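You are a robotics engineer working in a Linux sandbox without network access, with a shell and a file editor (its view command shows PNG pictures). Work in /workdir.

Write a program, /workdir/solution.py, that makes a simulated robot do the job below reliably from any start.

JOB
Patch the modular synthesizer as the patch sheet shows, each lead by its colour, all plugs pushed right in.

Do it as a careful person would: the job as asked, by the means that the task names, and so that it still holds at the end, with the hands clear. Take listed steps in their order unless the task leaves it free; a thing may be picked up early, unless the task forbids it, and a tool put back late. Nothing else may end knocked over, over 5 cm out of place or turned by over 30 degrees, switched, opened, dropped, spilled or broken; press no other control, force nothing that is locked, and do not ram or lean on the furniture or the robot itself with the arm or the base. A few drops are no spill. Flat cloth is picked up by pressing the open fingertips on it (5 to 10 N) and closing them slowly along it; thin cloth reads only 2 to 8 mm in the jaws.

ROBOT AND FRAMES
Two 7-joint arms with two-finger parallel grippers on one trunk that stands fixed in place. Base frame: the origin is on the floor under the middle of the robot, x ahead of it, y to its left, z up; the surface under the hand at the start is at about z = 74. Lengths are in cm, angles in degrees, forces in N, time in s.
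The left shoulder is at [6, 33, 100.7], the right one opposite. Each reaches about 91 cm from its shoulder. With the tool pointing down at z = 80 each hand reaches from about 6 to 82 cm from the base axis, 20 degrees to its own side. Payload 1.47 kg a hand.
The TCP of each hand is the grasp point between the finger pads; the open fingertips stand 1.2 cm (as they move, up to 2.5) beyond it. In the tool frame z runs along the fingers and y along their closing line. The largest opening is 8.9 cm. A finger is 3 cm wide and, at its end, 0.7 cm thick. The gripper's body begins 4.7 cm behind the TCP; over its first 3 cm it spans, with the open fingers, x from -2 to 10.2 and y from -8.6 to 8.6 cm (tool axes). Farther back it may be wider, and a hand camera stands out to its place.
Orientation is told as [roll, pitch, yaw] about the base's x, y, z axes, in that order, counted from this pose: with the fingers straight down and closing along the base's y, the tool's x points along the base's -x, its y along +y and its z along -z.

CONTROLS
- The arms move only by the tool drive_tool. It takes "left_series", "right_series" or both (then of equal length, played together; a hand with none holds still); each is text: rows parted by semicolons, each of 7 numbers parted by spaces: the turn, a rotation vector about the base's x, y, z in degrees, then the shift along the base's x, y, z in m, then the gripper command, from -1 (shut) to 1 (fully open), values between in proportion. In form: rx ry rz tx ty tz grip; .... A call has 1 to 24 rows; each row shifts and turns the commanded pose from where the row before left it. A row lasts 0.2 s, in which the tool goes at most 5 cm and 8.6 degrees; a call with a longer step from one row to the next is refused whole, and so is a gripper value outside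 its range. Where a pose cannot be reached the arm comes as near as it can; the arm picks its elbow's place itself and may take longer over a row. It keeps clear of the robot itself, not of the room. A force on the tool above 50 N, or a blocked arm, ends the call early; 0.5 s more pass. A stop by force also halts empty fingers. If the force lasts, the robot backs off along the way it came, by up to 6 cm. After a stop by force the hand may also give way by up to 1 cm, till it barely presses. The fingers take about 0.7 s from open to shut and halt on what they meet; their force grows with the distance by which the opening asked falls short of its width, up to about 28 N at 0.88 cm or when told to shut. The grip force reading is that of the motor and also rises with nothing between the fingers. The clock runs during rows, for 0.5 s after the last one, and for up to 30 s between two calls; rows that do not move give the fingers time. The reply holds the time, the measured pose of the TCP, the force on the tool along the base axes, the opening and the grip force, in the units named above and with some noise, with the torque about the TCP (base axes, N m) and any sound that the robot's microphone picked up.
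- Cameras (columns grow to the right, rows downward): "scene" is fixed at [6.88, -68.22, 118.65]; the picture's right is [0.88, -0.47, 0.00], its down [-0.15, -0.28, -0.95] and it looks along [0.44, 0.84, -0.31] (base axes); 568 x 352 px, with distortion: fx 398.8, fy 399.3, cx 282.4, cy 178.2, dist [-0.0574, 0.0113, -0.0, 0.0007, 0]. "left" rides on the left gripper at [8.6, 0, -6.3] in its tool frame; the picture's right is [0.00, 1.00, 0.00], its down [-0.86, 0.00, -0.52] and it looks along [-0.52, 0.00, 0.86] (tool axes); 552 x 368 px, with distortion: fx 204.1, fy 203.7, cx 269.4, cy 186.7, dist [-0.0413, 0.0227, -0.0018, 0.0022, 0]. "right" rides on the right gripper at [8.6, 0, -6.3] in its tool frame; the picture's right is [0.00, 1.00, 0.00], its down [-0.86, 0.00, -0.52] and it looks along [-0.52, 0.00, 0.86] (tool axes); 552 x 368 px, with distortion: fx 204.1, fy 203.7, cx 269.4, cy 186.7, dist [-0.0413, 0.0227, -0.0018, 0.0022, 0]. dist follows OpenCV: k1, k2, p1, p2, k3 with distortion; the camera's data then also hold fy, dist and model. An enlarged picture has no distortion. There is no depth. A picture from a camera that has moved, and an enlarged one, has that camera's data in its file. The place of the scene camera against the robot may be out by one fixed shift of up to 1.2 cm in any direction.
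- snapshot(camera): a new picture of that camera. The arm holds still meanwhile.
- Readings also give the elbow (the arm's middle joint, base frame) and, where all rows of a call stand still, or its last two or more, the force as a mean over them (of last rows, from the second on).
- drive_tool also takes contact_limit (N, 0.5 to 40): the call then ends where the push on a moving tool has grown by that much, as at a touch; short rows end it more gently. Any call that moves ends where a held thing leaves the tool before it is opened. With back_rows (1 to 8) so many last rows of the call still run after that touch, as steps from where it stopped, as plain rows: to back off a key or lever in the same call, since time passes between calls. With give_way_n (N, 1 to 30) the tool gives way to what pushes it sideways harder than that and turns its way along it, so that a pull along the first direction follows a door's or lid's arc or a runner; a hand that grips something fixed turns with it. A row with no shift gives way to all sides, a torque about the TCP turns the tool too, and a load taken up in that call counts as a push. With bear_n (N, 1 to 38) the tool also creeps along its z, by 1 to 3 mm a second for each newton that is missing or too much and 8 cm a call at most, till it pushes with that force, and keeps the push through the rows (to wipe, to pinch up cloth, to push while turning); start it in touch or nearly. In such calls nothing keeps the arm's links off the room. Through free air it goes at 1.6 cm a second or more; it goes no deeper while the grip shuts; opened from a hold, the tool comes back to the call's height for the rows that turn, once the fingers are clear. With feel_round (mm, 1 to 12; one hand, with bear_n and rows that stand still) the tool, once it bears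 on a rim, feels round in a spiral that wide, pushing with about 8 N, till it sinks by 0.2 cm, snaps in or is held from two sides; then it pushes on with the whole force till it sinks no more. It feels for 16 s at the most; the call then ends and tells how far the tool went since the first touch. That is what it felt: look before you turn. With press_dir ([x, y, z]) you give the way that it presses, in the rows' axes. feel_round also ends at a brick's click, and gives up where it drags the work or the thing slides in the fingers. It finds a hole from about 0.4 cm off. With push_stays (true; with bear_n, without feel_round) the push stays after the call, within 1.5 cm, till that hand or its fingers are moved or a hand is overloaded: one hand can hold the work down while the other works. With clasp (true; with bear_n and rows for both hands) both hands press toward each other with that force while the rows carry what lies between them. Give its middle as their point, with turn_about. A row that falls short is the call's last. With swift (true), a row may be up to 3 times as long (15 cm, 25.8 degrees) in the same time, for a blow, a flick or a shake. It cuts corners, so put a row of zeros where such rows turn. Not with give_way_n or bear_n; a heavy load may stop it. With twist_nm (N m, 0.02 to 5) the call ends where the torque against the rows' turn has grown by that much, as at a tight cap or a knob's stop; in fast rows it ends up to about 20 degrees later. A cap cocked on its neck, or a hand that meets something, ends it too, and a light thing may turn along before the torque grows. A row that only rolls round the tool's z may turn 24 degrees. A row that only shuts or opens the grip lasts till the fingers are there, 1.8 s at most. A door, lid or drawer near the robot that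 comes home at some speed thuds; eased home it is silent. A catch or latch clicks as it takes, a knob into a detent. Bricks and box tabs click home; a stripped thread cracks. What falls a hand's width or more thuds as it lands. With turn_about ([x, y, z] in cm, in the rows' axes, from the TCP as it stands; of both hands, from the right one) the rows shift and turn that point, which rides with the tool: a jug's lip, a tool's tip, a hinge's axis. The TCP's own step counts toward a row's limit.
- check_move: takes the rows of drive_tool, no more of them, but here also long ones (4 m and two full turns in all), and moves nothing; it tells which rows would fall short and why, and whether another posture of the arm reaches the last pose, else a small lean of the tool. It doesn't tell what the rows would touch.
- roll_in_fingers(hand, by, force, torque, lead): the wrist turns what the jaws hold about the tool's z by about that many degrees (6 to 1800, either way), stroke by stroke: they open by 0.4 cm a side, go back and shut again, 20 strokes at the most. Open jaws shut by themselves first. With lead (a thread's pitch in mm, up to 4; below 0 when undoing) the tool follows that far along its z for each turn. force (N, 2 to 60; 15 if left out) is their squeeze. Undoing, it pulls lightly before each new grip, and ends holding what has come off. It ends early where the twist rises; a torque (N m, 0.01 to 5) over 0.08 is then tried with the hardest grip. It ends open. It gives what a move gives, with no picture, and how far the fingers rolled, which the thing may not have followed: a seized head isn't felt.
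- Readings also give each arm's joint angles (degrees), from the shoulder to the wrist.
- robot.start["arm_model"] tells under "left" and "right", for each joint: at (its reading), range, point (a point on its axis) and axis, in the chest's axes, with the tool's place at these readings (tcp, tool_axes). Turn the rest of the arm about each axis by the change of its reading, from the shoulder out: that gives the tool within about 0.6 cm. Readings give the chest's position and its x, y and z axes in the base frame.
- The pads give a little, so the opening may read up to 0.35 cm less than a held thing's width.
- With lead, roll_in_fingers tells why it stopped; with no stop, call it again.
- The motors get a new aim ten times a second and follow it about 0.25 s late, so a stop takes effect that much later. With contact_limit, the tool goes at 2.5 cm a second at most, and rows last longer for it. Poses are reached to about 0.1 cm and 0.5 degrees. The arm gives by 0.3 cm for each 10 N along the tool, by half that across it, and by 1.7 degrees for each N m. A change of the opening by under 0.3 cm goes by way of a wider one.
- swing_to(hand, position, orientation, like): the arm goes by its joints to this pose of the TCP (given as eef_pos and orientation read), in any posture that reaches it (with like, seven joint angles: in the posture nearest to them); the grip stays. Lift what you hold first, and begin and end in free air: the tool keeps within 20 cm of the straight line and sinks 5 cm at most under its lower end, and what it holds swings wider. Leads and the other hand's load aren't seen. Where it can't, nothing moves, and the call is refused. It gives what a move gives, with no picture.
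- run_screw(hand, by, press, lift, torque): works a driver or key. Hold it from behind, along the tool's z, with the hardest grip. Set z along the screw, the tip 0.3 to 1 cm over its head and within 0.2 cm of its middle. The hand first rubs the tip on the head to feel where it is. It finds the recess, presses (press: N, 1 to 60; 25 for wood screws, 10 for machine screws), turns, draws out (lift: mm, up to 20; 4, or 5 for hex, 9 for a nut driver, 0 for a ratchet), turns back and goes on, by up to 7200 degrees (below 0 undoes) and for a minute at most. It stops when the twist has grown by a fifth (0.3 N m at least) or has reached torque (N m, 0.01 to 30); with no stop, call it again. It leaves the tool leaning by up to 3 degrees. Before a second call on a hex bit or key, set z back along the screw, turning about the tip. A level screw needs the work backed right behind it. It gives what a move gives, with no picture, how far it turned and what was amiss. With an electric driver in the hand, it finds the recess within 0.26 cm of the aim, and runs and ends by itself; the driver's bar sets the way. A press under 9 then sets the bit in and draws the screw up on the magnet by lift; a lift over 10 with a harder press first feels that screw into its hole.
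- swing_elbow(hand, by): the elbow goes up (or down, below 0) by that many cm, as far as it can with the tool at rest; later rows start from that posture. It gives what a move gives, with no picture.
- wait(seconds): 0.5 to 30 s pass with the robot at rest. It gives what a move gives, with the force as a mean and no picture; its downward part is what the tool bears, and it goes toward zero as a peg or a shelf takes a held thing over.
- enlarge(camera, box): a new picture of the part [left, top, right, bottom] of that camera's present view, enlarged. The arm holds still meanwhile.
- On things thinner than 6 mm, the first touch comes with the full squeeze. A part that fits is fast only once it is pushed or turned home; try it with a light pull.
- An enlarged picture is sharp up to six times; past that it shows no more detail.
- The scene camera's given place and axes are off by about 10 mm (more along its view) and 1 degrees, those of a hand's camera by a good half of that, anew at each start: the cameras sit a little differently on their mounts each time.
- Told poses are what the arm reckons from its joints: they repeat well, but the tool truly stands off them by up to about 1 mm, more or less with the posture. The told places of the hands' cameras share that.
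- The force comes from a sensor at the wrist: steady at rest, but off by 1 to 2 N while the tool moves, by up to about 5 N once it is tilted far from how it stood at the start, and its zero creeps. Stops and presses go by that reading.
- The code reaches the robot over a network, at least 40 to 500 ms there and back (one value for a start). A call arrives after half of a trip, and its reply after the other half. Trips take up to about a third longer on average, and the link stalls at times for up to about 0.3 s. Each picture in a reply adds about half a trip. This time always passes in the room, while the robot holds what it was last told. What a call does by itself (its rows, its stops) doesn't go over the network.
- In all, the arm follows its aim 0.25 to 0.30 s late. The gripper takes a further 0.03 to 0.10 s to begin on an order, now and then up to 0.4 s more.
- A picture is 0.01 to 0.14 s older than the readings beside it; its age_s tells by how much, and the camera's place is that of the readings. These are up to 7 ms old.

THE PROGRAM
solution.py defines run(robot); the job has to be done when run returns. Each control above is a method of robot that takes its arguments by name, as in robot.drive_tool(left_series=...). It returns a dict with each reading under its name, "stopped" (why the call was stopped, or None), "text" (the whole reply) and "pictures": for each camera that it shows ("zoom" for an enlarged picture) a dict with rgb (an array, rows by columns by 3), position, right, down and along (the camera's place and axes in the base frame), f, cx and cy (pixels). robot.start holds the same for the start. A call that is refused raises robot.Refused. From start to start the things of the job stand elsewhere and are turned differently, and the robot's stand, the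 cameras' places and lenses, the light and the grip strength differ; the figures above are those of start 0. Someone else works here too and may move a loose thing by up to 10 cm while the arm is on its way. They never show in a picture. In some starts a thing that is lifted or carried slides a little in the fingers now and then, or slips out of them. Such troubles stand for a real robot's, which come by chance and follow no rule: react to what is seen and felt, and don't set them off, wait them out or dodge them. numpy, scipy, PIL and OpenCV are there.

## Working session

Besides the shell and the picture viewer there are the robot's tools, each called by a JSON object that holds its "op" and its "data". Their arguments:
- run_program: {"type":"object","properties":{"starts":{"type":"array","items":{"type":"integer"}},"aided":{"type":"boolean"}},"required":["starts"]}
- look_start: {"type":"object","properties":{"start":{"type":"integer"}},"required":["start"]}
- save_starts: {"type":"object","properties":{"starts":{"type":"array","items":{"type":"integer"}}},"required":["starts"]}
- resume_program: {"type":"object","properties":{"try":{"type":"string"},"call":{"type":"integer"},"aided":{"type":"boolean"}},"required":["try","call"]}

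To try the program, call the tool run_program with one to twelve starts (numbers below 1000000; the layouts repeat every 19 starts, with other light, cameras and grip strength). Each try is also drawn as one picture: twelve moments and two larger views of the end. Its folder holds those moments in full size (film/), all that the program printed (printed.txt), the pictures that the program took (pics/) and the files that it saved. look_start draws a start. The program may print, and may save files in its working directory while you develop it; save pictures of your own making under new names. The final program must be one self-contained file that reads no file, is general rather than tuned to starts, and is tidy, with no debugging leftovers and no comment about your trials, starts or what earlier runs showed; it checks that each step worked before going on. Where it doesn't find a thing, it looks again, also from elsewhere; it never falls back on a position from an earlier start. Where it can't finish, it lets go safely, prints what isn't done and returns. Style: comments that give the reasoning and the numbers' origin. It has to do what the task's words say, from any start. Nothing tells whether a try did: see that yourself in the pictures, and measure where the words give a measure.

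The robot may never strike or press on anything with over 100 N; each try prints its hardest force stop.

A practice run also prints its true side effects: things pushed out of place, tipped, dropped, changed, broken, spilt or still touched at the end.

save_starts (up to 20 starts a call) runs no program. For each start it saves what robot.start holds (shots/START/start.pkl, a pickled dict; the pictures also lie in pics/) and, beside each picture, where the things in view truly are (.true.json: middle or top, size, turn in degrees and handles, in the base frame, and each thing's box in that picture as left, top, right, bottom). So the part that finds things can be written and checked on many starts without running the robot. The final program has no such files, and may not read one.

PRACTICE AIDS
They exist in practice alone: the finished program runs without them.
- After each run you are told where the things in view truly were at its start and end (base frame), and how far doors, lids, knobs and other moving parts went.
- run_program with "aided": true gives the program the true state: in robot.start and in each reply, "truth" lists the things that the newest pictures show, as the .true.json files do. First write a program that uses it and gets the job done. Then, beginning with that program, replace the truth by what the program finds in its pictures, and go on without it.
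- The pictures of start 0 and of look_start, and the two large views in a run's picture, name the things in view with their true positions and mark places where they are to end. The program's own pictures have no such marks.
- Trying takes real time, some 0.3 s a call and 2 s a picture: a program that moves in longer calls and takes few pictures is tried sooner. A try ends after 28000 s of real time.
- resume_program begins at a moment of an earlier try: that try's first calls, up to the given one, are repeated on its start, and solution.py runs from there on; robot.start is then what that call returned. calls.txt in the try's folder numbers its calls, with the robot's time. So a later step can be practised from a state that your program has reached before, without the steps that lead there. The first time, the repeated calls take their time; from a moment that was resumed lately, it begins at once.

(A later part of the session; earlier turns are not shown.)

```bash
cd /workdir && sed -n 420,800p solution.py
```

```text
    return (view.resample(image, points - depth * normal)
            - view.resample(image, points + margin * normal)).mean(1)


def climb(score, x, spread, rounds=12):
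    """Cross-entropy search for the peak of score(rows) near x: (place, height)."""
    random, covariance = np.random.default_rng(0), np.diag(np.square(spread, dtype=float))
    for _ in range(rounds):
        rows = random.multivariate_normal(x, covariance, 300, check_valid="ignore")
        best = rows[np.argsort(score(rows))[-30:]]
        covariance = 0.3 * covariance + (best - x).T @ (best - x) / len(best) * 0.7
        x = best.mean(0)
    return x, score(x[None])[0]


def plug_scores(views, images, rows, margin):
    """How well plugs, as rows of (middle, yaw, dip), fit several views. None lies in the
    table; where the views leave it open, one lies flat on it."""
    over = rows[:, 2] - resting_height(rows[:, 4])
    seen = [outline_scores(view, image, rows[:, :3], direction(rows[:, 3], rows[:, 4]), margin)
            for view, image in zip(views, images)]
    return np.mean(seen, 0) - 0.5 * np.maximum(-over - 0.15, 0) - 0.01 * over - 0.0005 * np.abs(rows[:, 4])


def plugs_at(peaks, strengths, showing, dips):
    """Try a plug at the strongest of the points where a lead looks thick; showing(point)
    gives the views of it and their tints. Returns those that fit, the best first."""
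    found, strengths = [], strengths.copy()
    while len(found) < 8 and strengths.any():
        peak = peaks[strengths.argmax()]
        strengths[np.linalg.norm((peaks - peak) * [1, 1, 0.6], axis=1) < 1.3] = 0
        score = partial(plug_scores, *showing(peak), margin=0.25)
        tries = np.array([[*(peak + d * direction(yaw, dip)), yaw, dip] for dip in dips
                          for yaw in range(0, 360, 12) for d in np.arange(-1.2, 1.3, 0.4)])
        tries[:, 2] = np.maximum(tries[:, 2], resting_height(tries[:, 4]))
        row, height = climb(score, tries[score(tries).argmax()], [0.3, 0.3, 0.4, 6, np.ptp(dips) / 10], 8)
        found.append(Plug(row[:3], row[3], row[4], height))
    kept = []
    for plug in sorted(found, key=lambda p: -p.score):
        # The same plug is found again reversed or shifted along its axis.
        if plug.score > 0.45 and all(np.linalg.norm(np.cross(plug.middle - p.middle, p.axis)) > 0.95
                                     or np.linalg.norm(plug.middle - p.middle) > 3.2 for p in kept):
            kept.append(plug)
    return kept


def glimpse_plugs(view, colour, room):
    """The loose plugs of a colour in one view, roughly: as if they lay on the table."""
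    image, panel = tint(view.rgb, colour), room.panel
    for jack in room.seated:        # plugs in their jacks would pass for plugs farther off
        ends = view.project(panel.at(JACKS[jack], 0, np.array([0, TAIL - PIN])))
        width = 1.5 * view.f / np.linalg.norm(panel.at(JACKS[jack]) - view.eye)
        cv2.line(image, *map(tuple, np.clip(ends, -999, 9999).astype(int).tolist()), 0, int(width) + 1)
    x, y = np.meshgrid(np.arange(12, panel.origin[0] + 14, 0.2), np.arange(-55, 66, 0.2))
    grid = np.stack([x, y, np.full(x.shape, TABLE + BODY_R)], -1)
    thick = cv2.GaussianBlur(view.resample(image, grid), (0, 0), 1.8)     # fades a bare cable
    likely = (thick > 0.35) & (cv2.GaussianBlur(thick, (0, 0), 7) < 0.5)  # and drops what is too wide
    likely &= room.faces(grid).max(-1) > 0
    return plugs_at(grid[likely], thick[likely], lambda point: ([view], [image]), [0])


def fit_plug(views, colour, plug):
    """A plug's full pose from close views."""
    images = [cv2.GaussianBlur(tint(view.rgb, colour), (0, 0), 1.5) for view in views]
    row = np.r_[plug.middle, plug.yaw, plug.dip]
    row, _ = climb(partial(plug_scores, views, images, margin=0.3), row, [0.5, 0.5, 0.5, 7, 10])
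    row, height = climb(partial(plug_scores, views, images, margin=0.08), row, [0.15, 0.15, 0.1, 2, 4])
    return Plug(row[:3], row[3], row[4], height)


class Leads:
    """The leads round a point, in space: the cells of a grid that have a lead's colour in
    every view that shows them, and in two at least."""

    def __init__(self, views, centre, room):
        heights = TABLE + np.arange(0.2, 11, 0.3)
        grid = np.meshgrid(centre[0] + np.arange(-17, 13, 0.3), centre[1] + np.arange(-25, 25, 0.3), heights)
        self.views, self.room, self.grid = views, room, np.stack(grid, -1).reshape(-1, len(heights), 3)
        self.sight = unit(centre - np.mean([view.eye for view in views], 0))
        self.shown = np.array([room.shows(view, self.grid) for view in views])
        self.shown &= self.shown.sum(0) >= 2
        self.cells = {colour: self.find(colour) for colour in COLOURS}

    def sample(self, images, blur):
        """Each view's image at each cell, or NaN where the view doesn't show the cell."""
        values = [view.resample(cv2.GaussianBlur(image, (0, 0), blur), self.grid) for view, image in zip(self.views, images)]
        return np.where(self.shown, values, np.nan)

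    def find(self, colour):
        images = [tint(view.rgb, colour) for view in self.views]
        agreed = np.fmin.reduce(self.sample(images, 0.7)) > 0.3
        # Two strands on the table also line up with a ghost over them. So a cell off the
        # table counts only if some view shows colour there that nothing on the table explains.
        flat = agreed & (self.grid[..., 2] < TABLE + 2 * BODY_R)
        for view, image in zip(self.views, images):
            for pixel in view.project(self.grid[flat]).round().astype(int).tolist():
                cv2.circle(image, pixel, 2, 0, -1)
        return self.grid[flat | agreed & (np.fmax.reduce(self.sample(images, 0.7)) > 0.3)]

    def loose_plugs(self, colour):
        images = [tint(view.rgb, colour) for view in self.views]
        thick = np.fmin.reduce(self.sample(images, 2.4))        # a cable is 2.4 pixels wide, and fades
        s, u, n = np.moveaxis(self.room.panel.local(self.grid), -1, 0)
        likely = (thick > 0.4) & ((np.abs(s) > CASE_HALF) | (n > 7) | (u < -2.5))     # not at the jacks

        def showing(point):
            return zip(*[pair for pair in zip(self.views, images) if self.room.shows(pair[0], point)])

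        return plugs_at(self.grid[likely], thick[likely], showing, [-20, 0, 20, 45, 70])

    def trace(self, colour, plug):
        """Points of a lead, one a cm from the tip of this plug on, as far as 14 cm."""
        line, way = [plug.tip - d * plug.axis for d in range(6)], -plug.axis
        while len(line) < 15:
            offsets = self.cells[colour] - line[-1]
            distances = np.linalg.norm(offsets, axis=1)
            ahead = (distances > 0.9) & (distances < 2.2) & (offsets @ way > 0.75 * distances)
            if ahead.sum() < 3:
                break
            way = unit(offsets[ahead].mean(0))
            line.append(line[-1] + way)
        return np.array(line)

    def besides(self, colour):
        return np.concatenate([self.cells[c] for c in COLOURS if c != colour])

    def others(self, colour, line):
        """The cells of all leads but for the traced piece. Cells are smeared along the sight."""
        offsets = self.cells[colour][:, None] - np.r_[line, (line[1:] + line[:-1]) / 2]
        offsets -= 0.6 * (offsets @ self.sight)[..., None] * self.sight
        rest = self.cells[colour][np.linalg.norm(offsets, axis=-1).min(1) > 1.05]
        return np.r_[rest, self.besides(colour)]


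def crowding(cells, grasp):
    """How many cells lie in the way of the open fingers as they come down to a grasp."""
    x, y, z = ((cells - grasp[0]) @ grasp[1]).T
    return np.count_nonzero((np.abs(x) < 1.9) & (np.abs(y) < 1.6) & (z < HEEL[2]))


def stick_out(view, colour, panel, jack):
    """How far a plug stands out from its home in a jack, or None if it is not in it."""
    rows = np.array([(n, s) for n in np.arange(-0.3, PIN, 0.04) for s in np.linspace(-0.1, 0.1, 5)])
    scores = outline_scores(view, cv2.GaussianBlur(tint(view.rgb, colour), (0, 0), 1.0),
                            panel.at(JACKS[jack] + rows[:, 1], 0, MIDDLE - PIN + rows[:, 0]),
                            np.tile(-panel.normal, (len(rows), 1)), 0.12)
    return rows[scores.argmax(), 0] if scores.max() > 0.35 else None


def plug_frame(yaw, dip):
    """Axes of a plug as columns: forward, to its left, up."""
    return np.stack([direction(yaw, dip), direction(yaw + 90), direction(yaw, dip - 90)], -1)


def arcs(*rows):
    """Mirrored points on rings round a plug: (distance behind the tip, radius, angle from its top)."""
    return np.array([(d, r, sign * a) for d, r, angles in rows for a in angles for sign in (-1, 1)], float)


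# What the hand's camera sees of a held plug's silhouette, from behind and between the pads.
REAR_ARCS = arcs((TAIL, TAIL_R, (95, 110, 125, 135)), (4.9, 0.32, (100,)), (4.6, 0.38, (120,)),
                 (SHOULDER, BODY_R, (110, 120, 130)))
FRONT_ARC = arcs((PIN, 0.5, (5, 15, 25, 35, 45)))


def fit_held(view, colour, plug, along=0.3):
    """A plug between the pads, where it was expected as `plug`, give or take `along` lengthwise.
    Its rear shows its colour; its front lies in the hand's shadow and needs a light ground."""
    rgb = cv2.GaussianBlur(view.rgb.astype(np.float32), (0, 0), 1.2)
    darkest = {"yellow": 2, "red": 1}.get(colour, 0)        # the channel that this colour lacks
    rear, front = tint(rgb, colour) * np.sqrt(rgb.max(2)), -np.log(rgb[..., darkest] + 10)
    rear /= np.percentile(rear, 99.5) + 1e-6
    for other in set(COLOURS) - {colour}:       # another lead is ground too, however dark
        front -= 2 * tint(rgb, other)
    spread = np.array([along, 0.15, 0.3, 1.0, 6.0])       # forward, left, up, yaw, dip

    def placed(rows):
        return (plug.middle + rows[:, :3] @ plug_frame(plug.yaw, plug.dip).T,
                plug.yaw + rows[:, 3], plug.dip + rows[:, 4])

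    def contrast(image, points, rows, margin):
        middles, yaw, dip = placed(rows)
        behind, radius, angle = points[:, 0], points[:, 1], np.radians(points[:, 2])
        inner, outer = (view.resample(image, middles[:, None] + np.c_[
            MIDDLE - behind, r * np.sin(angle), r * np.cos(angle)] @ plug_frame(yaw, dip).transpose(0, 2, 1))
            for r in (radius - margin, radius + margin))
        return np.minimum(inner - outer, 0.8).mean(1)

    def score(rows, margin):
        return (contrast(rear, REAR_ARCS, rows, margin) + contrast(front, FRONT_ARC, rows, margin)
                - 0.02 * ((rows / spread) ** 2).sum(1))

    row, _ = climb(lambda rows: score(rows, 0.14), np.zeros(5), spread)
    row, _ = climb(lambda rows: score(rows, 0.05), row, spread / 3)
    seen = min(contrast(image, points, row[None], 0.08)[0] for image, points in ((rear, REAR_ARCS), (front, FRONT_ARC)))
    return Plug(*(value[0] for value in placed(row[None])), seen)


# ---------------------------------------------------------------------------- arms

# Corners of the hand with nearly shut fingers, in its tool frame: fingertips, linkage,
# body, the box on its back, and the camera.
HAND_CORNERS = np.array([(x, side * y, z) for side in (-1, 1) for x, y, z in (
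    (1.5, 1.9, 2.5), (-1.5, 1.9, 2.5), (1.5, 2.6, -0.5), (-1.5, 2.6, -0.5), (1.9, 5.9, -4.0),
    (-1.9, 5.9, -4.0), (-2.6, 4.0, -4.7), (-3.75, 5.2, -7.7), (3.75, 5.2, -7.7), (-6.3, 3.0, -8.7),
    (-6.3, 3.0, -13.2), (10.2, 2.5, -4.7), (10.2, 2.5, -9.0))])
HAND_HULLS = [ConvexHull(HAND_CORNERS[(HAND_CORNERS[:, 2] >= back) & (HAND_CORNERS[:, 2] <= front)]).equations
              for back, front in ((-0.5, 2.5), (-4.0, -0.5), (-13.2, -4.0))]    # fingers, linkage, the rest
# Balls that cover the arm's links, from pictures of it: a joint's pivot, and how far to go
# from there along which joints' axes. The elbow's housing stands 13 cm out to one side.
LINKS = ((1, {1: 8.5}), (1, {1: 8, 2: 13}), (1, {2: 20}), (3, {}), (3, {3: -7.5}), (5, {3: -7, 4: -23}),
         (5, {4: -22}), (5, {4: -11, 5: -2}), (5, {5: -4}), (5, {}), (6, {6: -11}))
LINK_RADIUS = 5.5
ELBOW_PLAY = 2.0        # the controller places the elbow itself, a few degrees off the model
ELBOW_RANGE = (35.0, 169.0)       # from nearly stretched to so folded that the arm shuns itself
FASTEST_JOINT = 26.0    # degrees for one step of a path
ROLL_STOP = 173.0       # the last joint's stop is at 175
WRIST_ROLLS = np.isin(range(7), (4, 6))
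POSTURE_LIMITS = np.array([150, 80, 115, 180, ROLL_STOP, 180, ROLL_STOP])     # elbow up
PARKED = np.array([-12, -45, 12, 122, 9, 102, -120.0])    # drawn in, the elbow clear of the wall
AMPLE = 3.0             # a margin of so many cm needs no improving; 2 degrees count as 1 cm


class Room:
    """What the arms must keep off: the table, the synthesizer with the plugs that are
    in it (`seated`, colours by jack), the sheet and the left wall."""

    def __init__(self, panel, wall):
        self.panel, self.wall, self.seated = panel, wall, {}

    def faces(self, points):
        """How far the points are outside each face of the case."""
        s, _, n = np.moveaxis(self.panel.local(points), -1, 0)
        return np.stack([s - CASE_HALF, -s - CASE_HALF, n - 0.3, self.panel.out(points) - CASE_FRONT,
                         points[..., 2] - CASE_TOP], -1)

    def shows(self, view, points):
        """Whether a hand's camera sees the points, past its own fingers and past the case."""
        x, y, depth = np.moveaxis((points - view.eye) @ view.axes.T, -1, 0)
        fingers = (y > 0.08 * depth) & (np.abs(x) < np.maximum(0.25 * depth, 1.25 * y))
        here, there = self.faces(points), self.faces(view.eye)
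        crossing = here / (here - there + 1e-9)
        enters = np.where(here > 0, np.where(there > 0, 2, crossing), 0).max(-1)
        leaves = np.where(there > 0, crossing, 1).min(-1)
        return view.inside(view.project(points)) & ~fingers & (enters >= leaves)

    def clearance(self, points):
        s, u, n = np.moveaxis(self.panel.local(points), -1, 0)
        z, case = points[..., 2], self.faces(points).max(-1)
        knobs = np.max([np.abs(s) - CASE_HALF, n - KNOB_HEIGHT, np.abs(u - KNOB_U) - KNOB_RADIUS], 0)
        # The sheet's riser stands square to the table behind the case, up to 8 cm to either side.
        front = self.panel.over_table(np.sign(self.panel.yaw) * CASE_HALF, -CASE_BACK)[0] - 3
        front = front + np.tan(np.radians(SHEET_TILT)) * np.maximum(z - CASE_TOP, 0)
        sheet = np.maximum(np.abs(points[..., 1] - self.panel.origin[1]) - 31, front - points[..., 0])
        return np.min([case, knobs, sheet, self.wall - points[..., 1]], 0)

    def hand_clearance(self, poses):
        """The least gap of the hand along a path; only its fingertips may reach the table."""
        positions, axes = (np.array(part) for part in zip(*in_steps(poses)))
        corners = positions[:, None] + HAND_CORNERS @ axes.transpose(0, 2, 1)
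        heights = corners[..., 2] - TABLE + 0.8 * (HAND_CORNERS[:, 2] > 0)
        # The case's slanted edges and the plugs could poke in between the hand's corners.
        spikes = [self.panel.at(s * CASE_HALF, np.arange(-4.5, 11, 1.5), 0.3) for s in (-1, 1)]
        spikes += [self.panel.at(JACKS[jack], 0, np.arange(1.0, TAIL - PIN, 0.9)) for jack in self.seated]
        local = (np.concatenate(spikes) - positions[:, None]) @ axes
        local = local[(np.abs(local[..., 1]) > 0.1) | (local[..., 2] < -1)]    # but for a plug to be gripped
        poke = min((local @ hull[:, :3].T + hull[:, 3]).max(-1).min() for hull in HAND_HULLS) - TAIL_R
        return min(self.clearance(corners).min(), heights.min(), poke)


def in_steps(poses, length=3.0, angle=8.0):
    """The straight path through the poses (position, axes), cut into short steps."""
    steps = [poses[0]]
    for (a, a_axes), (b, b_axes) in zip(poses, poses[1:]):
        rotation = turn_between(a_axes, b_axes)
        count = int(max(np.linalg.norm(b - a) / length, np.linalg.norm(rotation) / angle)) + 1
        steps += [(a + (b - a) * k / count, turn(rotation * k / count) @ a_axes) for k in range(1, count + 1)]
    return steps


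class Kinematics:
    """An arm's model, for many postures at once. The last joint works close to its stop when
    the camera trails the fingers, and at the stop the controller swings the elbow out by
    itself. So each task starts from a posture that is known to carry through all of it."""

    def __init__(self, start, side):
        model = {key: np.array(value, float) for key, value in start["arm_model"][side].items()}
        chest, axes = np.array(start["chest position"]), np.array(start["chest axes"])
        pivots, hinges = chest + model["point"] @ axes, unit(model["axis"]) @ axes
        self.at, (self.low, self.high) = model["at"], model["range"].T
        self.shoulder, self.sense = pivots[0], np.sign(hinges[0, 2])
        self.tool, self.lines, self.twists = np.eye(4), np.zeros((7, 4, 2)), np.zeros((7, 4, 4))
        self.tool[:3] = np.c_[(model["tool_axes"] @ axes).T, chest + model["tcp"] @ axes]
        self.lines[:, :3], self.lines[:, 3, 0] = np.stack([pivots, hinges], -1), 1
        self.twists[:, :3, :3] = np.cross(np.eye(3), hinges[:, None])
        self.twists[:, :3, 3] = np.cross(pivots, hinges)

    def chain(self, joints):
        """The tool's position and axes, and a point and the axis of each joint."""
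        angles = np.radians(joints - self.at)[..., None, None]
        frames = np.eye(4) + np.sin(angles) * self.twists + (1 - np.cos(angles)) * (self.twists @ self.twists)
        for k in range(1, 7):
            frames[:, k] = frames[:, k - 1] @ frames[:, k]
        tool, lines = frames[:, 6] @ self.tool, frames @ self.lines
        return tool[:, :3, 3], tool[:, :3, :3], lines[..., :3, 0], lines[..., :3, 1]

    def pose(self, joints):
        position, axes = self.chain(joints[None])[:2]
        return position[0], axes[0]

    def approach(self, joints, pose, rounds, stop=np.inf):
        """Reach a pose by the least turning of the joints, as the controller does; where the
        last joint is at `stop`, the others make up for it. Returns the joints and the miss."""
        def turning(jacobian):
            normal = jacobian.transpose(0, 2, 1) @ jacobian + 0.3 * np.eye(6)
            return np.degrees(jacobian @ np.linalg.solve(normal, error[..., None]))[..., 0]

        for _ in range(rounds):
            position, axes, pivots, hinges = self.chain(joints)
            error = np.c_[pose[0] - position,       # a radian counts as much as 30 cm
                          30 * Rotation.from_matrix(pose[1] @ axes.transpose(0, 2, 1)).as_rotvec()]
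            jacobian = np.concatenate([np.cross(hinges, position[:, None] - pivots), 30 * hinges], 2)
            step = turning(jacobian)
            stopped = (np.abs(joints + step) > np.maximum(stop, np.abs(joints))) & WRIST_ROLLS
            if stopped.any():
                jacobian[stopped] = 0
                step = turning(jacobian)
            joints = joints + step / np.maximum(np.abs(step).max(1, keepdims=True) / 20, 1)
        return joints, np.linalg.norm(error, axis=1)

    def postures(self, pose):
        """Distinct postures for a pose, with the elbow on either side and the wrist bent either way."""
        azimuth = heading(pose[0] - self.shoulder) * self.sense
        seeds = np.array([[azimuth + swivel, lift, -0.8 * swivel, 110, *wrist, 0]
                          for swivel in range(-90, 91, 15) for lift in (-35, 25)
                          for wrist in ((-50, 60), (50, 60), (-130, -60), (130, -60))], float)
        for rounds in (6, 14):
            seeds[:, 6] = 0         # any roll will do: it is wrapped into its range afterwards
            axes = self.chain(seeds)[1]
            seeds[:, 6] = -self.sense * np.degrees(np.arctan2(axes[..., 1] @ pose[1][:, 0], axes[..., 0] @ pose[1][:, 0]))
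            seeds, miss = self.approach(seeds, pose, rounds)
        found = wrapped(seeds[miss < 0.1])
        found = found[(np.abs(found) < POSTURE_LIMITS).all(1)]
        return found[np.unique(np.round(found / 15), axis=0, return_index=True)[1]]

    def links(self, joints):
        """Centres of balls of LINK_RADIUS that cover the arm; the first four are the hand."""
        position, axes, pivots, hinges = self.chain(joints)
        balls = [position + axes @ point for point in ([0, 0, -2], [0, 0, -8], [6, 0, -7], [0, 0, -15])]
        balls += [pivots[:, pivot] + self.sense * sum(cm * hinges[:, k] for k, cm in offsets.items())
                  for pivot, offsets in LINKS]
        return np.stack(balls, 1)

    def margins(self, joints, room, other, with_hand=False):
        """How far each posture is from a joint's stop, the room and the other arm's balls."""
        angles = np.c_[np.minimum(joints - self.low, self.high - joints)[:, ~WRIST_ROLLS],
                       joints[:, 3] - ELBOW_RANGE[0], ELBOW_RANGE[1] - joints[:, 3]]
        balls = self.links(joints)
        apart = cdist(balls.reshape(-1, 3), other).reshape(len(joints), -1).min(1) - 2 * LINK_RADIUS - 3
        balls = balls[:, 0 if with_hand else 4:]
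        # 7 cm over the table, the links pass over whatever else lies on it.
        gaps = np.minimum(room.clearance(balls) - ELBOW_PLAY, balls[..., 2] - TABLE - 7).min(1) - LINK_RADIUS
        return np.min([angles.min(1) / 2, gaps, apart, np.full(len(joints), AMPLE)], 0)

    def follow(self, joints, poses, room, other):
        """The least margin of each posture while the tool runs through the poses."""
        least, alive = np.full(len(joints), AMPLE), np.arange(len(joints))
        for pose in in_steps(poses):
            if len(alive):
                moved, miss = self.approach(joints, pose, 3, ROLL_STOP)
                # Near a singular posture a small step takes a large turn of some joint.
                haste = np.minimum((FASTEST_JOINT - np.abs(moved - joints).max(1)) / 2, 1 + np.abs(moved[:, 5]) / 8)
                margin = np.where(miss < 0.5, np.minimum(self.margins(moved, room, other), haste), -99)
                least[alive] = np.minimum(least[alive], margin)
                joints, alive = moved[margin > -2], alive[margin > -2]
        return least

    def plan(self, poses, room, other):
        """Postures in which to begin the poses, and the margin of each."""
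        found = self.postures(poses[0])
        return found, self.follow(found, poses, room, other)
```

```bash
cd /workdir && sed -n 800,1200p solution.py
```

```text
        return found, self.follow(found, poses, room, other)

    def swing_way(self, start, end, room, other):
        """Postures to swing through by the joints, straight or by a detour; None if no way is
        clear. Where an end is tight, the way need only be no tighter."""
        def clear(a, b):
            steps = a + (b - a) * np.linspace(0, 1, 14)[:, None, None]
            margins = self.margins(steps.reshape(-1, 7), room, other, with_hand=True).reshape(14, -1)
            return margins.min(0) > np.min([margins[0], margins[-1], np.ones(margins.shape[1])], 0) - 0.15

        if clear(start[None], end[None])[0]:
            return [end]
        random = np.random.default_rng(0)
        vias = start + (end - start) * random.random((500, 7)) + random.normal(0, 20, (500, 7))
        vias[::2, :4] = PARKED[:4] + random.normal(0, 20, (250, 4))
        vias = vias[(np.abs(vias) < POSTURE_LIMITS).all(1)]
        vias = vias[self.margins(vias, room, other, with_hand=True) > 1.5]
        vias = vias[np.argsort(np.linalg.norm(vias - start, axis=1) + np.linalg.norm(vias - end, axis=1))]
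        if not len(vias):
            return None
        first, last = (clear(a[None], vias) for a in (start, end))
        if (first & last).any():
            return [vias[first & last][0], end]
        for via in vias[first][:12] if last.any() else ():
            onward = clear(via[None], vias[last])
            if onward.any():
                return [via, vias[last][onward][0], end]
        return None


class Trouble(Exception):
    """A step did not work. The job lets go, looks again and tries anew."""


class DeadEnd(Trouble):
    """Trying anew would change nothing; the lead is left till the next round."""


class Hand:
    """One arm's readings and motions."""

    def __init__(self, robot, side, readings):
        self.robot, self.side, self.readings = robot, side, readings
        self.outward = 1 if side == "left" else -1
        self.model = Kinematics(robot.start, side)
        self.mount, self.calibrated, self.grip, self.snapped = np.zeros(6), False, 1.0, False
        self.first_picture, self.first_pose = robot.start["pictures"][side], self.pose

    def reading(self, name):
        return np.array(self.readings[f"{self.side}_{name}"], float)

    @property
    def pose(self):
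        orientation = Rotation.from_euler("xyz", self.reading("orientation"), degrees=True)
        return self.reading("eef_pos"), orientation.as_matrix() @ FINGERS_DOWN

    @property
    def joints(self):
        return self.reading("joint angles")

    @property
    def holds_something(self):
        return self.grip < -0.9 and self.reading("opening") > CABLE_R

    @property
    def holds_plug(self):
        """The shut fingers read a plug's body, not its neck, a cable or two things."""
        return self.grip < -0.9 and 0.9 < self.reading("opening") < 1.25

    def call(self, control, **arguments):
        try:
            reply = getattr(self.robot, control)(**arguments)
        except self.robot.Refused as refusal:
            raise Trouble(f"{control} was refused: {refusal}") from refusal
        self.readings.update(reply)
        self.snapped |= any("heard" in line and "snap" in line for line in reply["text"].splitlines())
        return reply

    def drive(self, rows, **options):
        """Run rows of (turn, shift in cm). Returns whether a touch ended them."""
        for first in range(0, len(rows), 24):
            series = ";".join(" ".join(f"{v:.6f}" for v in (*rotation, *(shift / 100), self.grip))
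                              for rotation, shift in rows[first:first + 24])
            stopped = self.call("drive_tool", **{f"{self.side}_series": series}, **options).get("stopped")
            if stopped and "contact_limit" in options and "as was asked" in stopped:
                return True
            if stopped:
                raise Trouble(stopped)
        return False

    def move(self, *poses, step=4.0, **options):
        """Go through the poses in straight lines, `step` cm a row."""
        steps = in_steps([self.pose, *poses], step, min(2.5 * step, 7.0) + 0.5)
        touched = self.drive([(turn_between(a[1], b[1]), b[0] - a[0]) for a, b in zip(steps, steps[1:])],
                             **options)
        if not touched and np.linalg.norm(self.pose[0] - poses[-1][0]) > 1.5:
            raise Trouble("the arm fell short")
        return touched

    def shift(self, by, **options):
        position, axes = self.pose
        return self.move((position + by, axes), **options)

    def open_to(self, opening):
        self.grip = 2 * opening / FULL_OPENING - 1
        self.drive([(np.zeros(3), np.zeros(3))])

    def swing(self, joints, pose=None):
        """Go straight by the joints. In parts of 60 degrees the tool strays by less than
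        swing_to allows, so the arm takes the way that was checked."""
        count = int(np.abs(joints - self.joints)[:6].max() / 60) + 1
        for k, like in enumerate(np.linspace(self.joints, joints, count + 1)[1:], 1):
            position, axes = pose if pose and k == count else self.model.pose(like)
            orientation = Rotation.from_matrix(axes @ FINGERS_DOWN).as_euler("xyz", degrees=True)
            reply = self.call("swing_to", hand=self.side, position=position.tolist(),
                              orientation=orientation.tolist(), like=like.tolist())
            if reply.get("stopped"):
                raise Trouble(reply["stopped"])

    def look(self, point=None, zoom=1.0):
        """A view from this hand's camera, enlarged about the point if one is given."""
        if point is None:
            return View(self.call("snapshot", camera=self.side)["pictures"][self.side], self.mount)
        # Where the point would have been in the first picture, had it ridden with the hand.
        (position, axes), (first_position, first_axes) = self.pose, self.first_pose
        point = first_position + first_axes @ axes.T @ (point - position)
        box = zoom_box(View(self.first_picture, self.mount), point, zoom)
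        return View(self.call("enlarge", camera=self.side, box=box)["pictures"]["zoom"], self.mount)


def zoom_box(view, point, zoom):
    size = np.array(view.rgb.shape[1::-1], float)
    half = size / zoom / 2
    middle = np.clip(view.project(point), half, size - half)
    return np.r_[middle - half, middle + half].round().astype(int).tolist()


# ---------------------------------------------------------------------------- holds and routes

# The plug is pinched near the fingertips' rear corner with the hand leaning back by the
# panel's tilt. So the hand stands upright at the jack, clear of the knobs, and the camera
# sights along the plug. With the corner this far behind the tip, the pads cover the end of
# the plug's body and their front corner stays just short of the panel.
HEEL_BEHIND_TIP = 4.25
READY_OPENING = 2.3         # 0.6 to spare on each side of a plug
LOOSE_OPENING = 1.9         # lets go of a plug, and still fits between its neighbours
WIDE_OPENING = 6.0          # a plug that its cable turns across the jaws still falls out
HOVER = 9.0                 # the close look at a plug is taken from over the cables
SIGHTING = (4.0, 3.5)       # (u, n) of the tip: the ground behind the plug's front is bare panel
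LIGHT_JACKS = (0, 4, 5, 9, 10)      # those of the light modules, without a dark label
SAFE_Z = CASE_TOP + 8.0     # a swing may sink by 5, and the fingertips reach 2.5 lower
# Heights to carry a plug at. The first clears a seated plug's cable, which arches 8.5 high,
# and the other plug trails flat. At the second, the loop of a lead whose other end is in
# passes over loose leads. At the third, a whole lead (37 long) hangs clear of everything.
LOW, LOOP_CLEAR, LEAD_CLEAR = 9.5, 15.0, 40.0
LANE = 9.0                  # how far in front of the jacks a plug is carried along


class Hold:
    """How the hand sits on a plug: its pose in the frame at the plug's tip."""

    def __init__(self, position, axes):
        self.position, self.axes = position, axes

    @staticmethod
    def planned(lean=TILT, turned_round=False, heel=HEEL_BEHIND_TIP):
        """Turned round, the camera is in front. That keeps the wrist far from its stop,
        but the camera would hit the panel before the plug is in."""
        axes = attitude(0, lean)
        position = np.array([-heel, 0, -BODY_R]) - axes @ HEEL
        return Hold(position, axes * [-1, -1, 1] if turned_round else axes)

    @staticmethod
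    def measured(plug, pose):
        frame = plug_frame(plug.yaw, plug.dip)
        return Hold(frame.T @ (pose[0] - plug.tip), frame.T @ pose[1])

    def pose(self, tip, yaw, dip=0.0):
        """The tool's pose that puts the plug there."""
        frame = plug_frame(yaw, dip)
        return tip + frame @ self.position, frame @ self.axes

    def plug(self, pose):
        """Where the plug is when the tool has that pose."""
        frame = pose[1] @ self.axes.T
        axis = frame[:, 0]
        return Plug(pose[0] - frame @ self.position - MIDDLE * axis, heading(axis),
                    -np.degrees(np.arcsin(axis[2])))


def raised(pose):
    return np.r_[pose[0][:2], max(pose[0][2], SAFE_Z)], pose[1]


def backed(pose, by):
    return pose[0] - by * pose[1][:, 2], pose[1]


def viewpoint(point, distance, yaw, lean, off_axis=18.0):
    """A pose whose camera has the point well clear of the fingers, which begin 39 degrees
    off the tool's axis."""
    axes = attitude(yaw, lean)
    sight = axes @ [-np.sin(np.radians(off_axis)), 0, np.cos(np.radians(off_axis))]
    return point - distance * sight - axes @ CAMERA, axes


def way_down(hold, plug):
    grasp = hold.pose(plug.tip, plug.yaw, plug.dip)
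    return [backed(grasp, HOVER), grasp]


def pick_route(room, hold, plug):
    """A look from the roomier side, a look from straight over the grasp, and the grasp."""
    (position, axes), grasp = way_down(hold, plug)
    sides = [(position + 6.5 * direction(plug.yaw + side) + 3 * UP, axes) for side in (-90, 90)]
    aside = max(sides, key=lambda pose: min(room.hand_clearance([pose]), 3.0)
                - 0.01 * np.linalg.norm(pose[0] - room.panel.over_table(0, 14)))
    return [aside, (position, axes), grasp]


def carry_route(panel, hold, plug, height, s, yaw, dip):
    """Up and back, into the lane that clears the case, and along it to `s`."""
    lifted = plug.tip - 3 * direction(plug.yaw)
    start, out = panel.local(np.r_[lifted[:2], JACK_Z])[0], panel.out(lifted)
    return [hold.pose(panel.over_table(start, out, max(7.0, plug.tip[2] - TABLE)), plug.yaw, plug.dip),
            hold.pose(panel.over_table(start, max(out, LANE), height), plug.yaw, (plug.dip + dip) / 2),
            hold.pose(panel.over_table(s, LANE, height), yaw, dip)]


def lay_route(panel, hold, plug, spot, whole):
    """Take a plug to a spot. It comes down backward, so that it trails flat even if it dangles.
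    With the `whole` lead lifted, the other plug is first trailed out in the same way beside it."""
    stops = [(2, 0, 5, 0), (0, 0, 0.6, 0)]          # ahead of the spot, to its left, height, dip
    route = carry_route(panel, hold, plug, LOW, panel.local(spot.tip)[0], spot.yaw, 0.0)
    if whole:
        stops = [(7, 8, LEAD_CLEAR, -20), (7, 8, 30, -20), (-6, 4, 12, 0)] + stops
        tip = hold.plug(route[1]).tip
        route[2] = hold.pose(np.r_[tip[:2], TABLE + LEAD_CLEAR], spot.yaw, -20)
    frame = plug_frame(spot.yaw, 0.0)
    return route + [hold.pose(spot.tip + frame @ stop[:3], spot.yaw, stop[3]) for stop in stops]


def at_jack(panel, hold, jack, u, n, aside=0.0):
    """The pose with the plug square to the panel and its tip `u` over a jack, `n` in front of it."""
    return hold.pose(panel.at(JACKS[jack] + aside, u, n), panel.yaw, TILT)


# ---------------------------------------------------------------------------- the job

# Going in, a jack's spring resists with up to 9 N and then snaps into the pin's groove.
# From about 17 N on, the plug slides in the fingers.
RIM_PUSH, HOME_PUSH = 7.0, 14.0
SNAG = 5.0              # a free lead pulls with less; 8 N would draw a plug out of its jack
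AIMS = ((0, 0), (0, 0), (0, 0.25), (0, -0.25), (0.25, 0), (-0.25, 0))    # a jack takes a pin 0.15 off
HOME = 0.25             # a plug seen to stick out by less is right in; the measure is good to 0.1
TRIANGLE = ((-14, 0), (8, 10), (8, -10))      # three views, by lean and cm aside, fix a lead in space
CROWDED = 4             # cells in the fingers' way; fewer are stray ones, a cable has dozens
ROUNDS, SETBACKS = 3, 7                       # rounds of the job, and setbacks with one lead in each


class Job:
    def __init__(self, robot):
        self.robot, self.readings = robot, dict(robot.start)
        self.hands = [Hand(robot, side, self.readings) for side in ("left", "right")]
        self.room = self.active = None      # the active hand is the one that isn't parked
        self.patch, self.last_seen, self.gaps = {}, {}, {}
        self.way_back = []                  # while a plug is held: back to where it lay
        self.setbacks = Counter()           # by hand, since the last plug went in
        self.tried = np.zeros((0, 3))       # where leads were gripped since then
        self.re_lays = 0                    # and how often one was laid elsewhere

    @property
    def panel(self):
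        return self.room.panel

    @property
    def seated(self):
        return self.room.seated

    # ---- getting about

    def other_arm(self, hand):
        """The balls of the other arm, as it is or as it will be once it has made room."""
        other = self.hands[hand is self.hands[0]]
        return other.model.links((PARKED if other is self.active else other.joints)[None])[0]

    def margin(self, hand, route):
        """How comfortably a hand could run through a route, from its best posture."""
        if self.room.hand_clearance(route) < 0.2:
            return -99.0
        return hand.model.plan([raised(route[0])] + route, self.room, self.other_arm(hand))[1].max(initial=-99.0)

    def margin_now(self, hand, route):
        """The same from the posture that it has."""
        if self.room.hand_clearance(route) < 0:
            return -99.0
        return hand.model.follow(hand.joints[None], [hand.pose] + route, self.room, self.other_arm(hand))[0]

    def way_up(self, hand, pose):
        """The pose at a safe height over this one. A nearly stretched arm draws in as it rises."""
        inward = unit((hand.model.shoulder - pose[0]) * [1, 1, 0]) * (pose[0][2] < SAFE_Z - 1)
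        ends = [raised((pose[0] + cm * inward, pose[1])) for cm in (0, 5, 10, 15)]
        return max(ends, key=lambda end: min(1.0, hand.model.follow(hand.joints[None], [hand.pose, pose, end],
                                                                    self.room, self.other_arm(hand))[0]))

    def swing(self, hand, joints, pose=None):
        """Swing the empty hand to a posture, if there is a clear way."""
        way = hand.model.swing_way(hand.joints, joints, self.room, self.other_arm(hand))
        for via in way or ():
            hand.swing(via, pose if via is way[-1] else None)
        return way is not None

    def travel(self, hand, route):
        """Bring the empty hand to the route's first pose, in a posture that lasts through it."""
        if self.active not in (None, hand):
            self.park(self.active)
        self.active, over = hand, [self.way_up(hand, hand.pose), raised(route[0])]
        postures, margins = hand.model.plan(over[1:] + route, self.room, self.other_arm(hand))
        direct = self.margin_now(hand, over + route)
        if (direct > max(margins.max(initial=0) - 0.7, 0) and (np.abs(hand.joints) < POSTURE_LIMITS + 3).all()
                and self.room.hand_clearance(over) > 2):
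            return hand.move(*over, route[0])
        hand.move(over[0])
        # Of equally clear postures, the one that leaves the joints nearest to their middles.
        merits = margins - np.abs(postures - PARKED)[:, :6].sum(1) / 150
        for k in np.argsort(-merits)[:8]:
            if margins[k] > 0 and self.swing(hand, postures[k], over[1]):
                return hand.move(route[0])
        raise Trouble("no posture of the arm is clear")

    def park(self, hand):
        self.active = hand
        hand.move(self.way_up(hand, hand.pose))
        if not self.swing(hand, PARKED):
            raise Trouble(f"the {hand.side} arm finds no clear way back")
        self.active = None

    def go_over(self, point, stops):
        """Bring a calibrated camera 30 cm from a point, to the first of the stops (lean, cm
        aside) and ready for the others. Returns the hand and the stops' poses."""
        for hand in sorted(self.hands, key=lambda h: -h.outward * point[1] - 12 * (h is self.active)):
            azimuth = heading(point - hand.model.shoulder)
            for inward in (0, 8):
                for yaw in (self.panel.yaw, azimuth + 25 * hand.outward, azimuth - 25 * hand.outward):
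                    poses = [viewpoint(point + (aside - inward * hand.outward) * direction(yaw + 90), 30.0, yaw, lean)
                             for lean, aside in stops]
                    if self.margin(hand, poses) > 1:
                        self.calibrate(hand)
                        self.travel(hand, poses)
                        return hand, poses
        return None, []

    # ---- finding things

    def look_round(self):
        """The panel, the wall and the leads, roughly, from where the hands are."""
        for lean in (0, 15, -15):
            for hand in self.hands if lean else ():
                hand.move((hand.pose[0] + 3 * UP, attitude(0, lean)))
            views = [hand.look() for hand in self.hands]
            found = [board for board in map(locate_panel, views) if board is not None]
            if found:
                break
        else:
            raise Trouble("the synthesizer is not in view")
        panel = Board(np.r_[np.mean([b.origin[:2] for b in found], 0), JACK_Z],
                      np.mean([b.yaw for b in found]), TILT)
        # An unseen wall is taken to be as near as the left arm leaves room for.
        self.room = Room(panel, (find_wall(views[0], panel) or 48.0) - 1.0)
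        self.wall_picture = views[0].picture
        for colour in COLOURS:
            plugs = [plug for view in views for plug in glimpse_plugs(view, colour, self.room)]
            if plugs:
                self.last_seen[colour] = max(plugs, key=lambda plug: plug.score).middle

    def sheet_views(self):
        """The sheet in the fixed camera, then in a hand's from over the case."""
        middle = self.panel.over_table(0, -26, SHEET_Z - 5 - TABLE)
        box = zoom_box(View(self.robot.start["pictures"]["scene"]), middle, 2.3)
        yield View(self.hands[0].call("enlarge", camera="scene", box=box)["pictures"]["zoom"])
        for hand in self.hands:
            for lean in (35, 20):
                pose = viewpoint(middle, 48.0, self.panel.yaw, lean)
                if self.margin(hand, [pose]) > 1:
                    self.travel(hand, [pose])
                    yield hand.look(middle, 1.3)

    def read_patch(self):
        for view in self.sheet_views():
            score, sheet = search_sheet(view, self.panel)
            patch = read_sheet(view, sheet) if score > 0.55 else None
            if patch:
                return patch
        raise Trouble("the patch sheet is not legible")

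    def calibrate(self, hand):
        """Find how the hand's camera really sits; it may be more than 1 cm off."""
        if hand.calibrated:
            return
        pictures = []
        for yaw, lean in ((0, 5), (45, 20), (10, 38), (-30, 20), (25, 0)):
```

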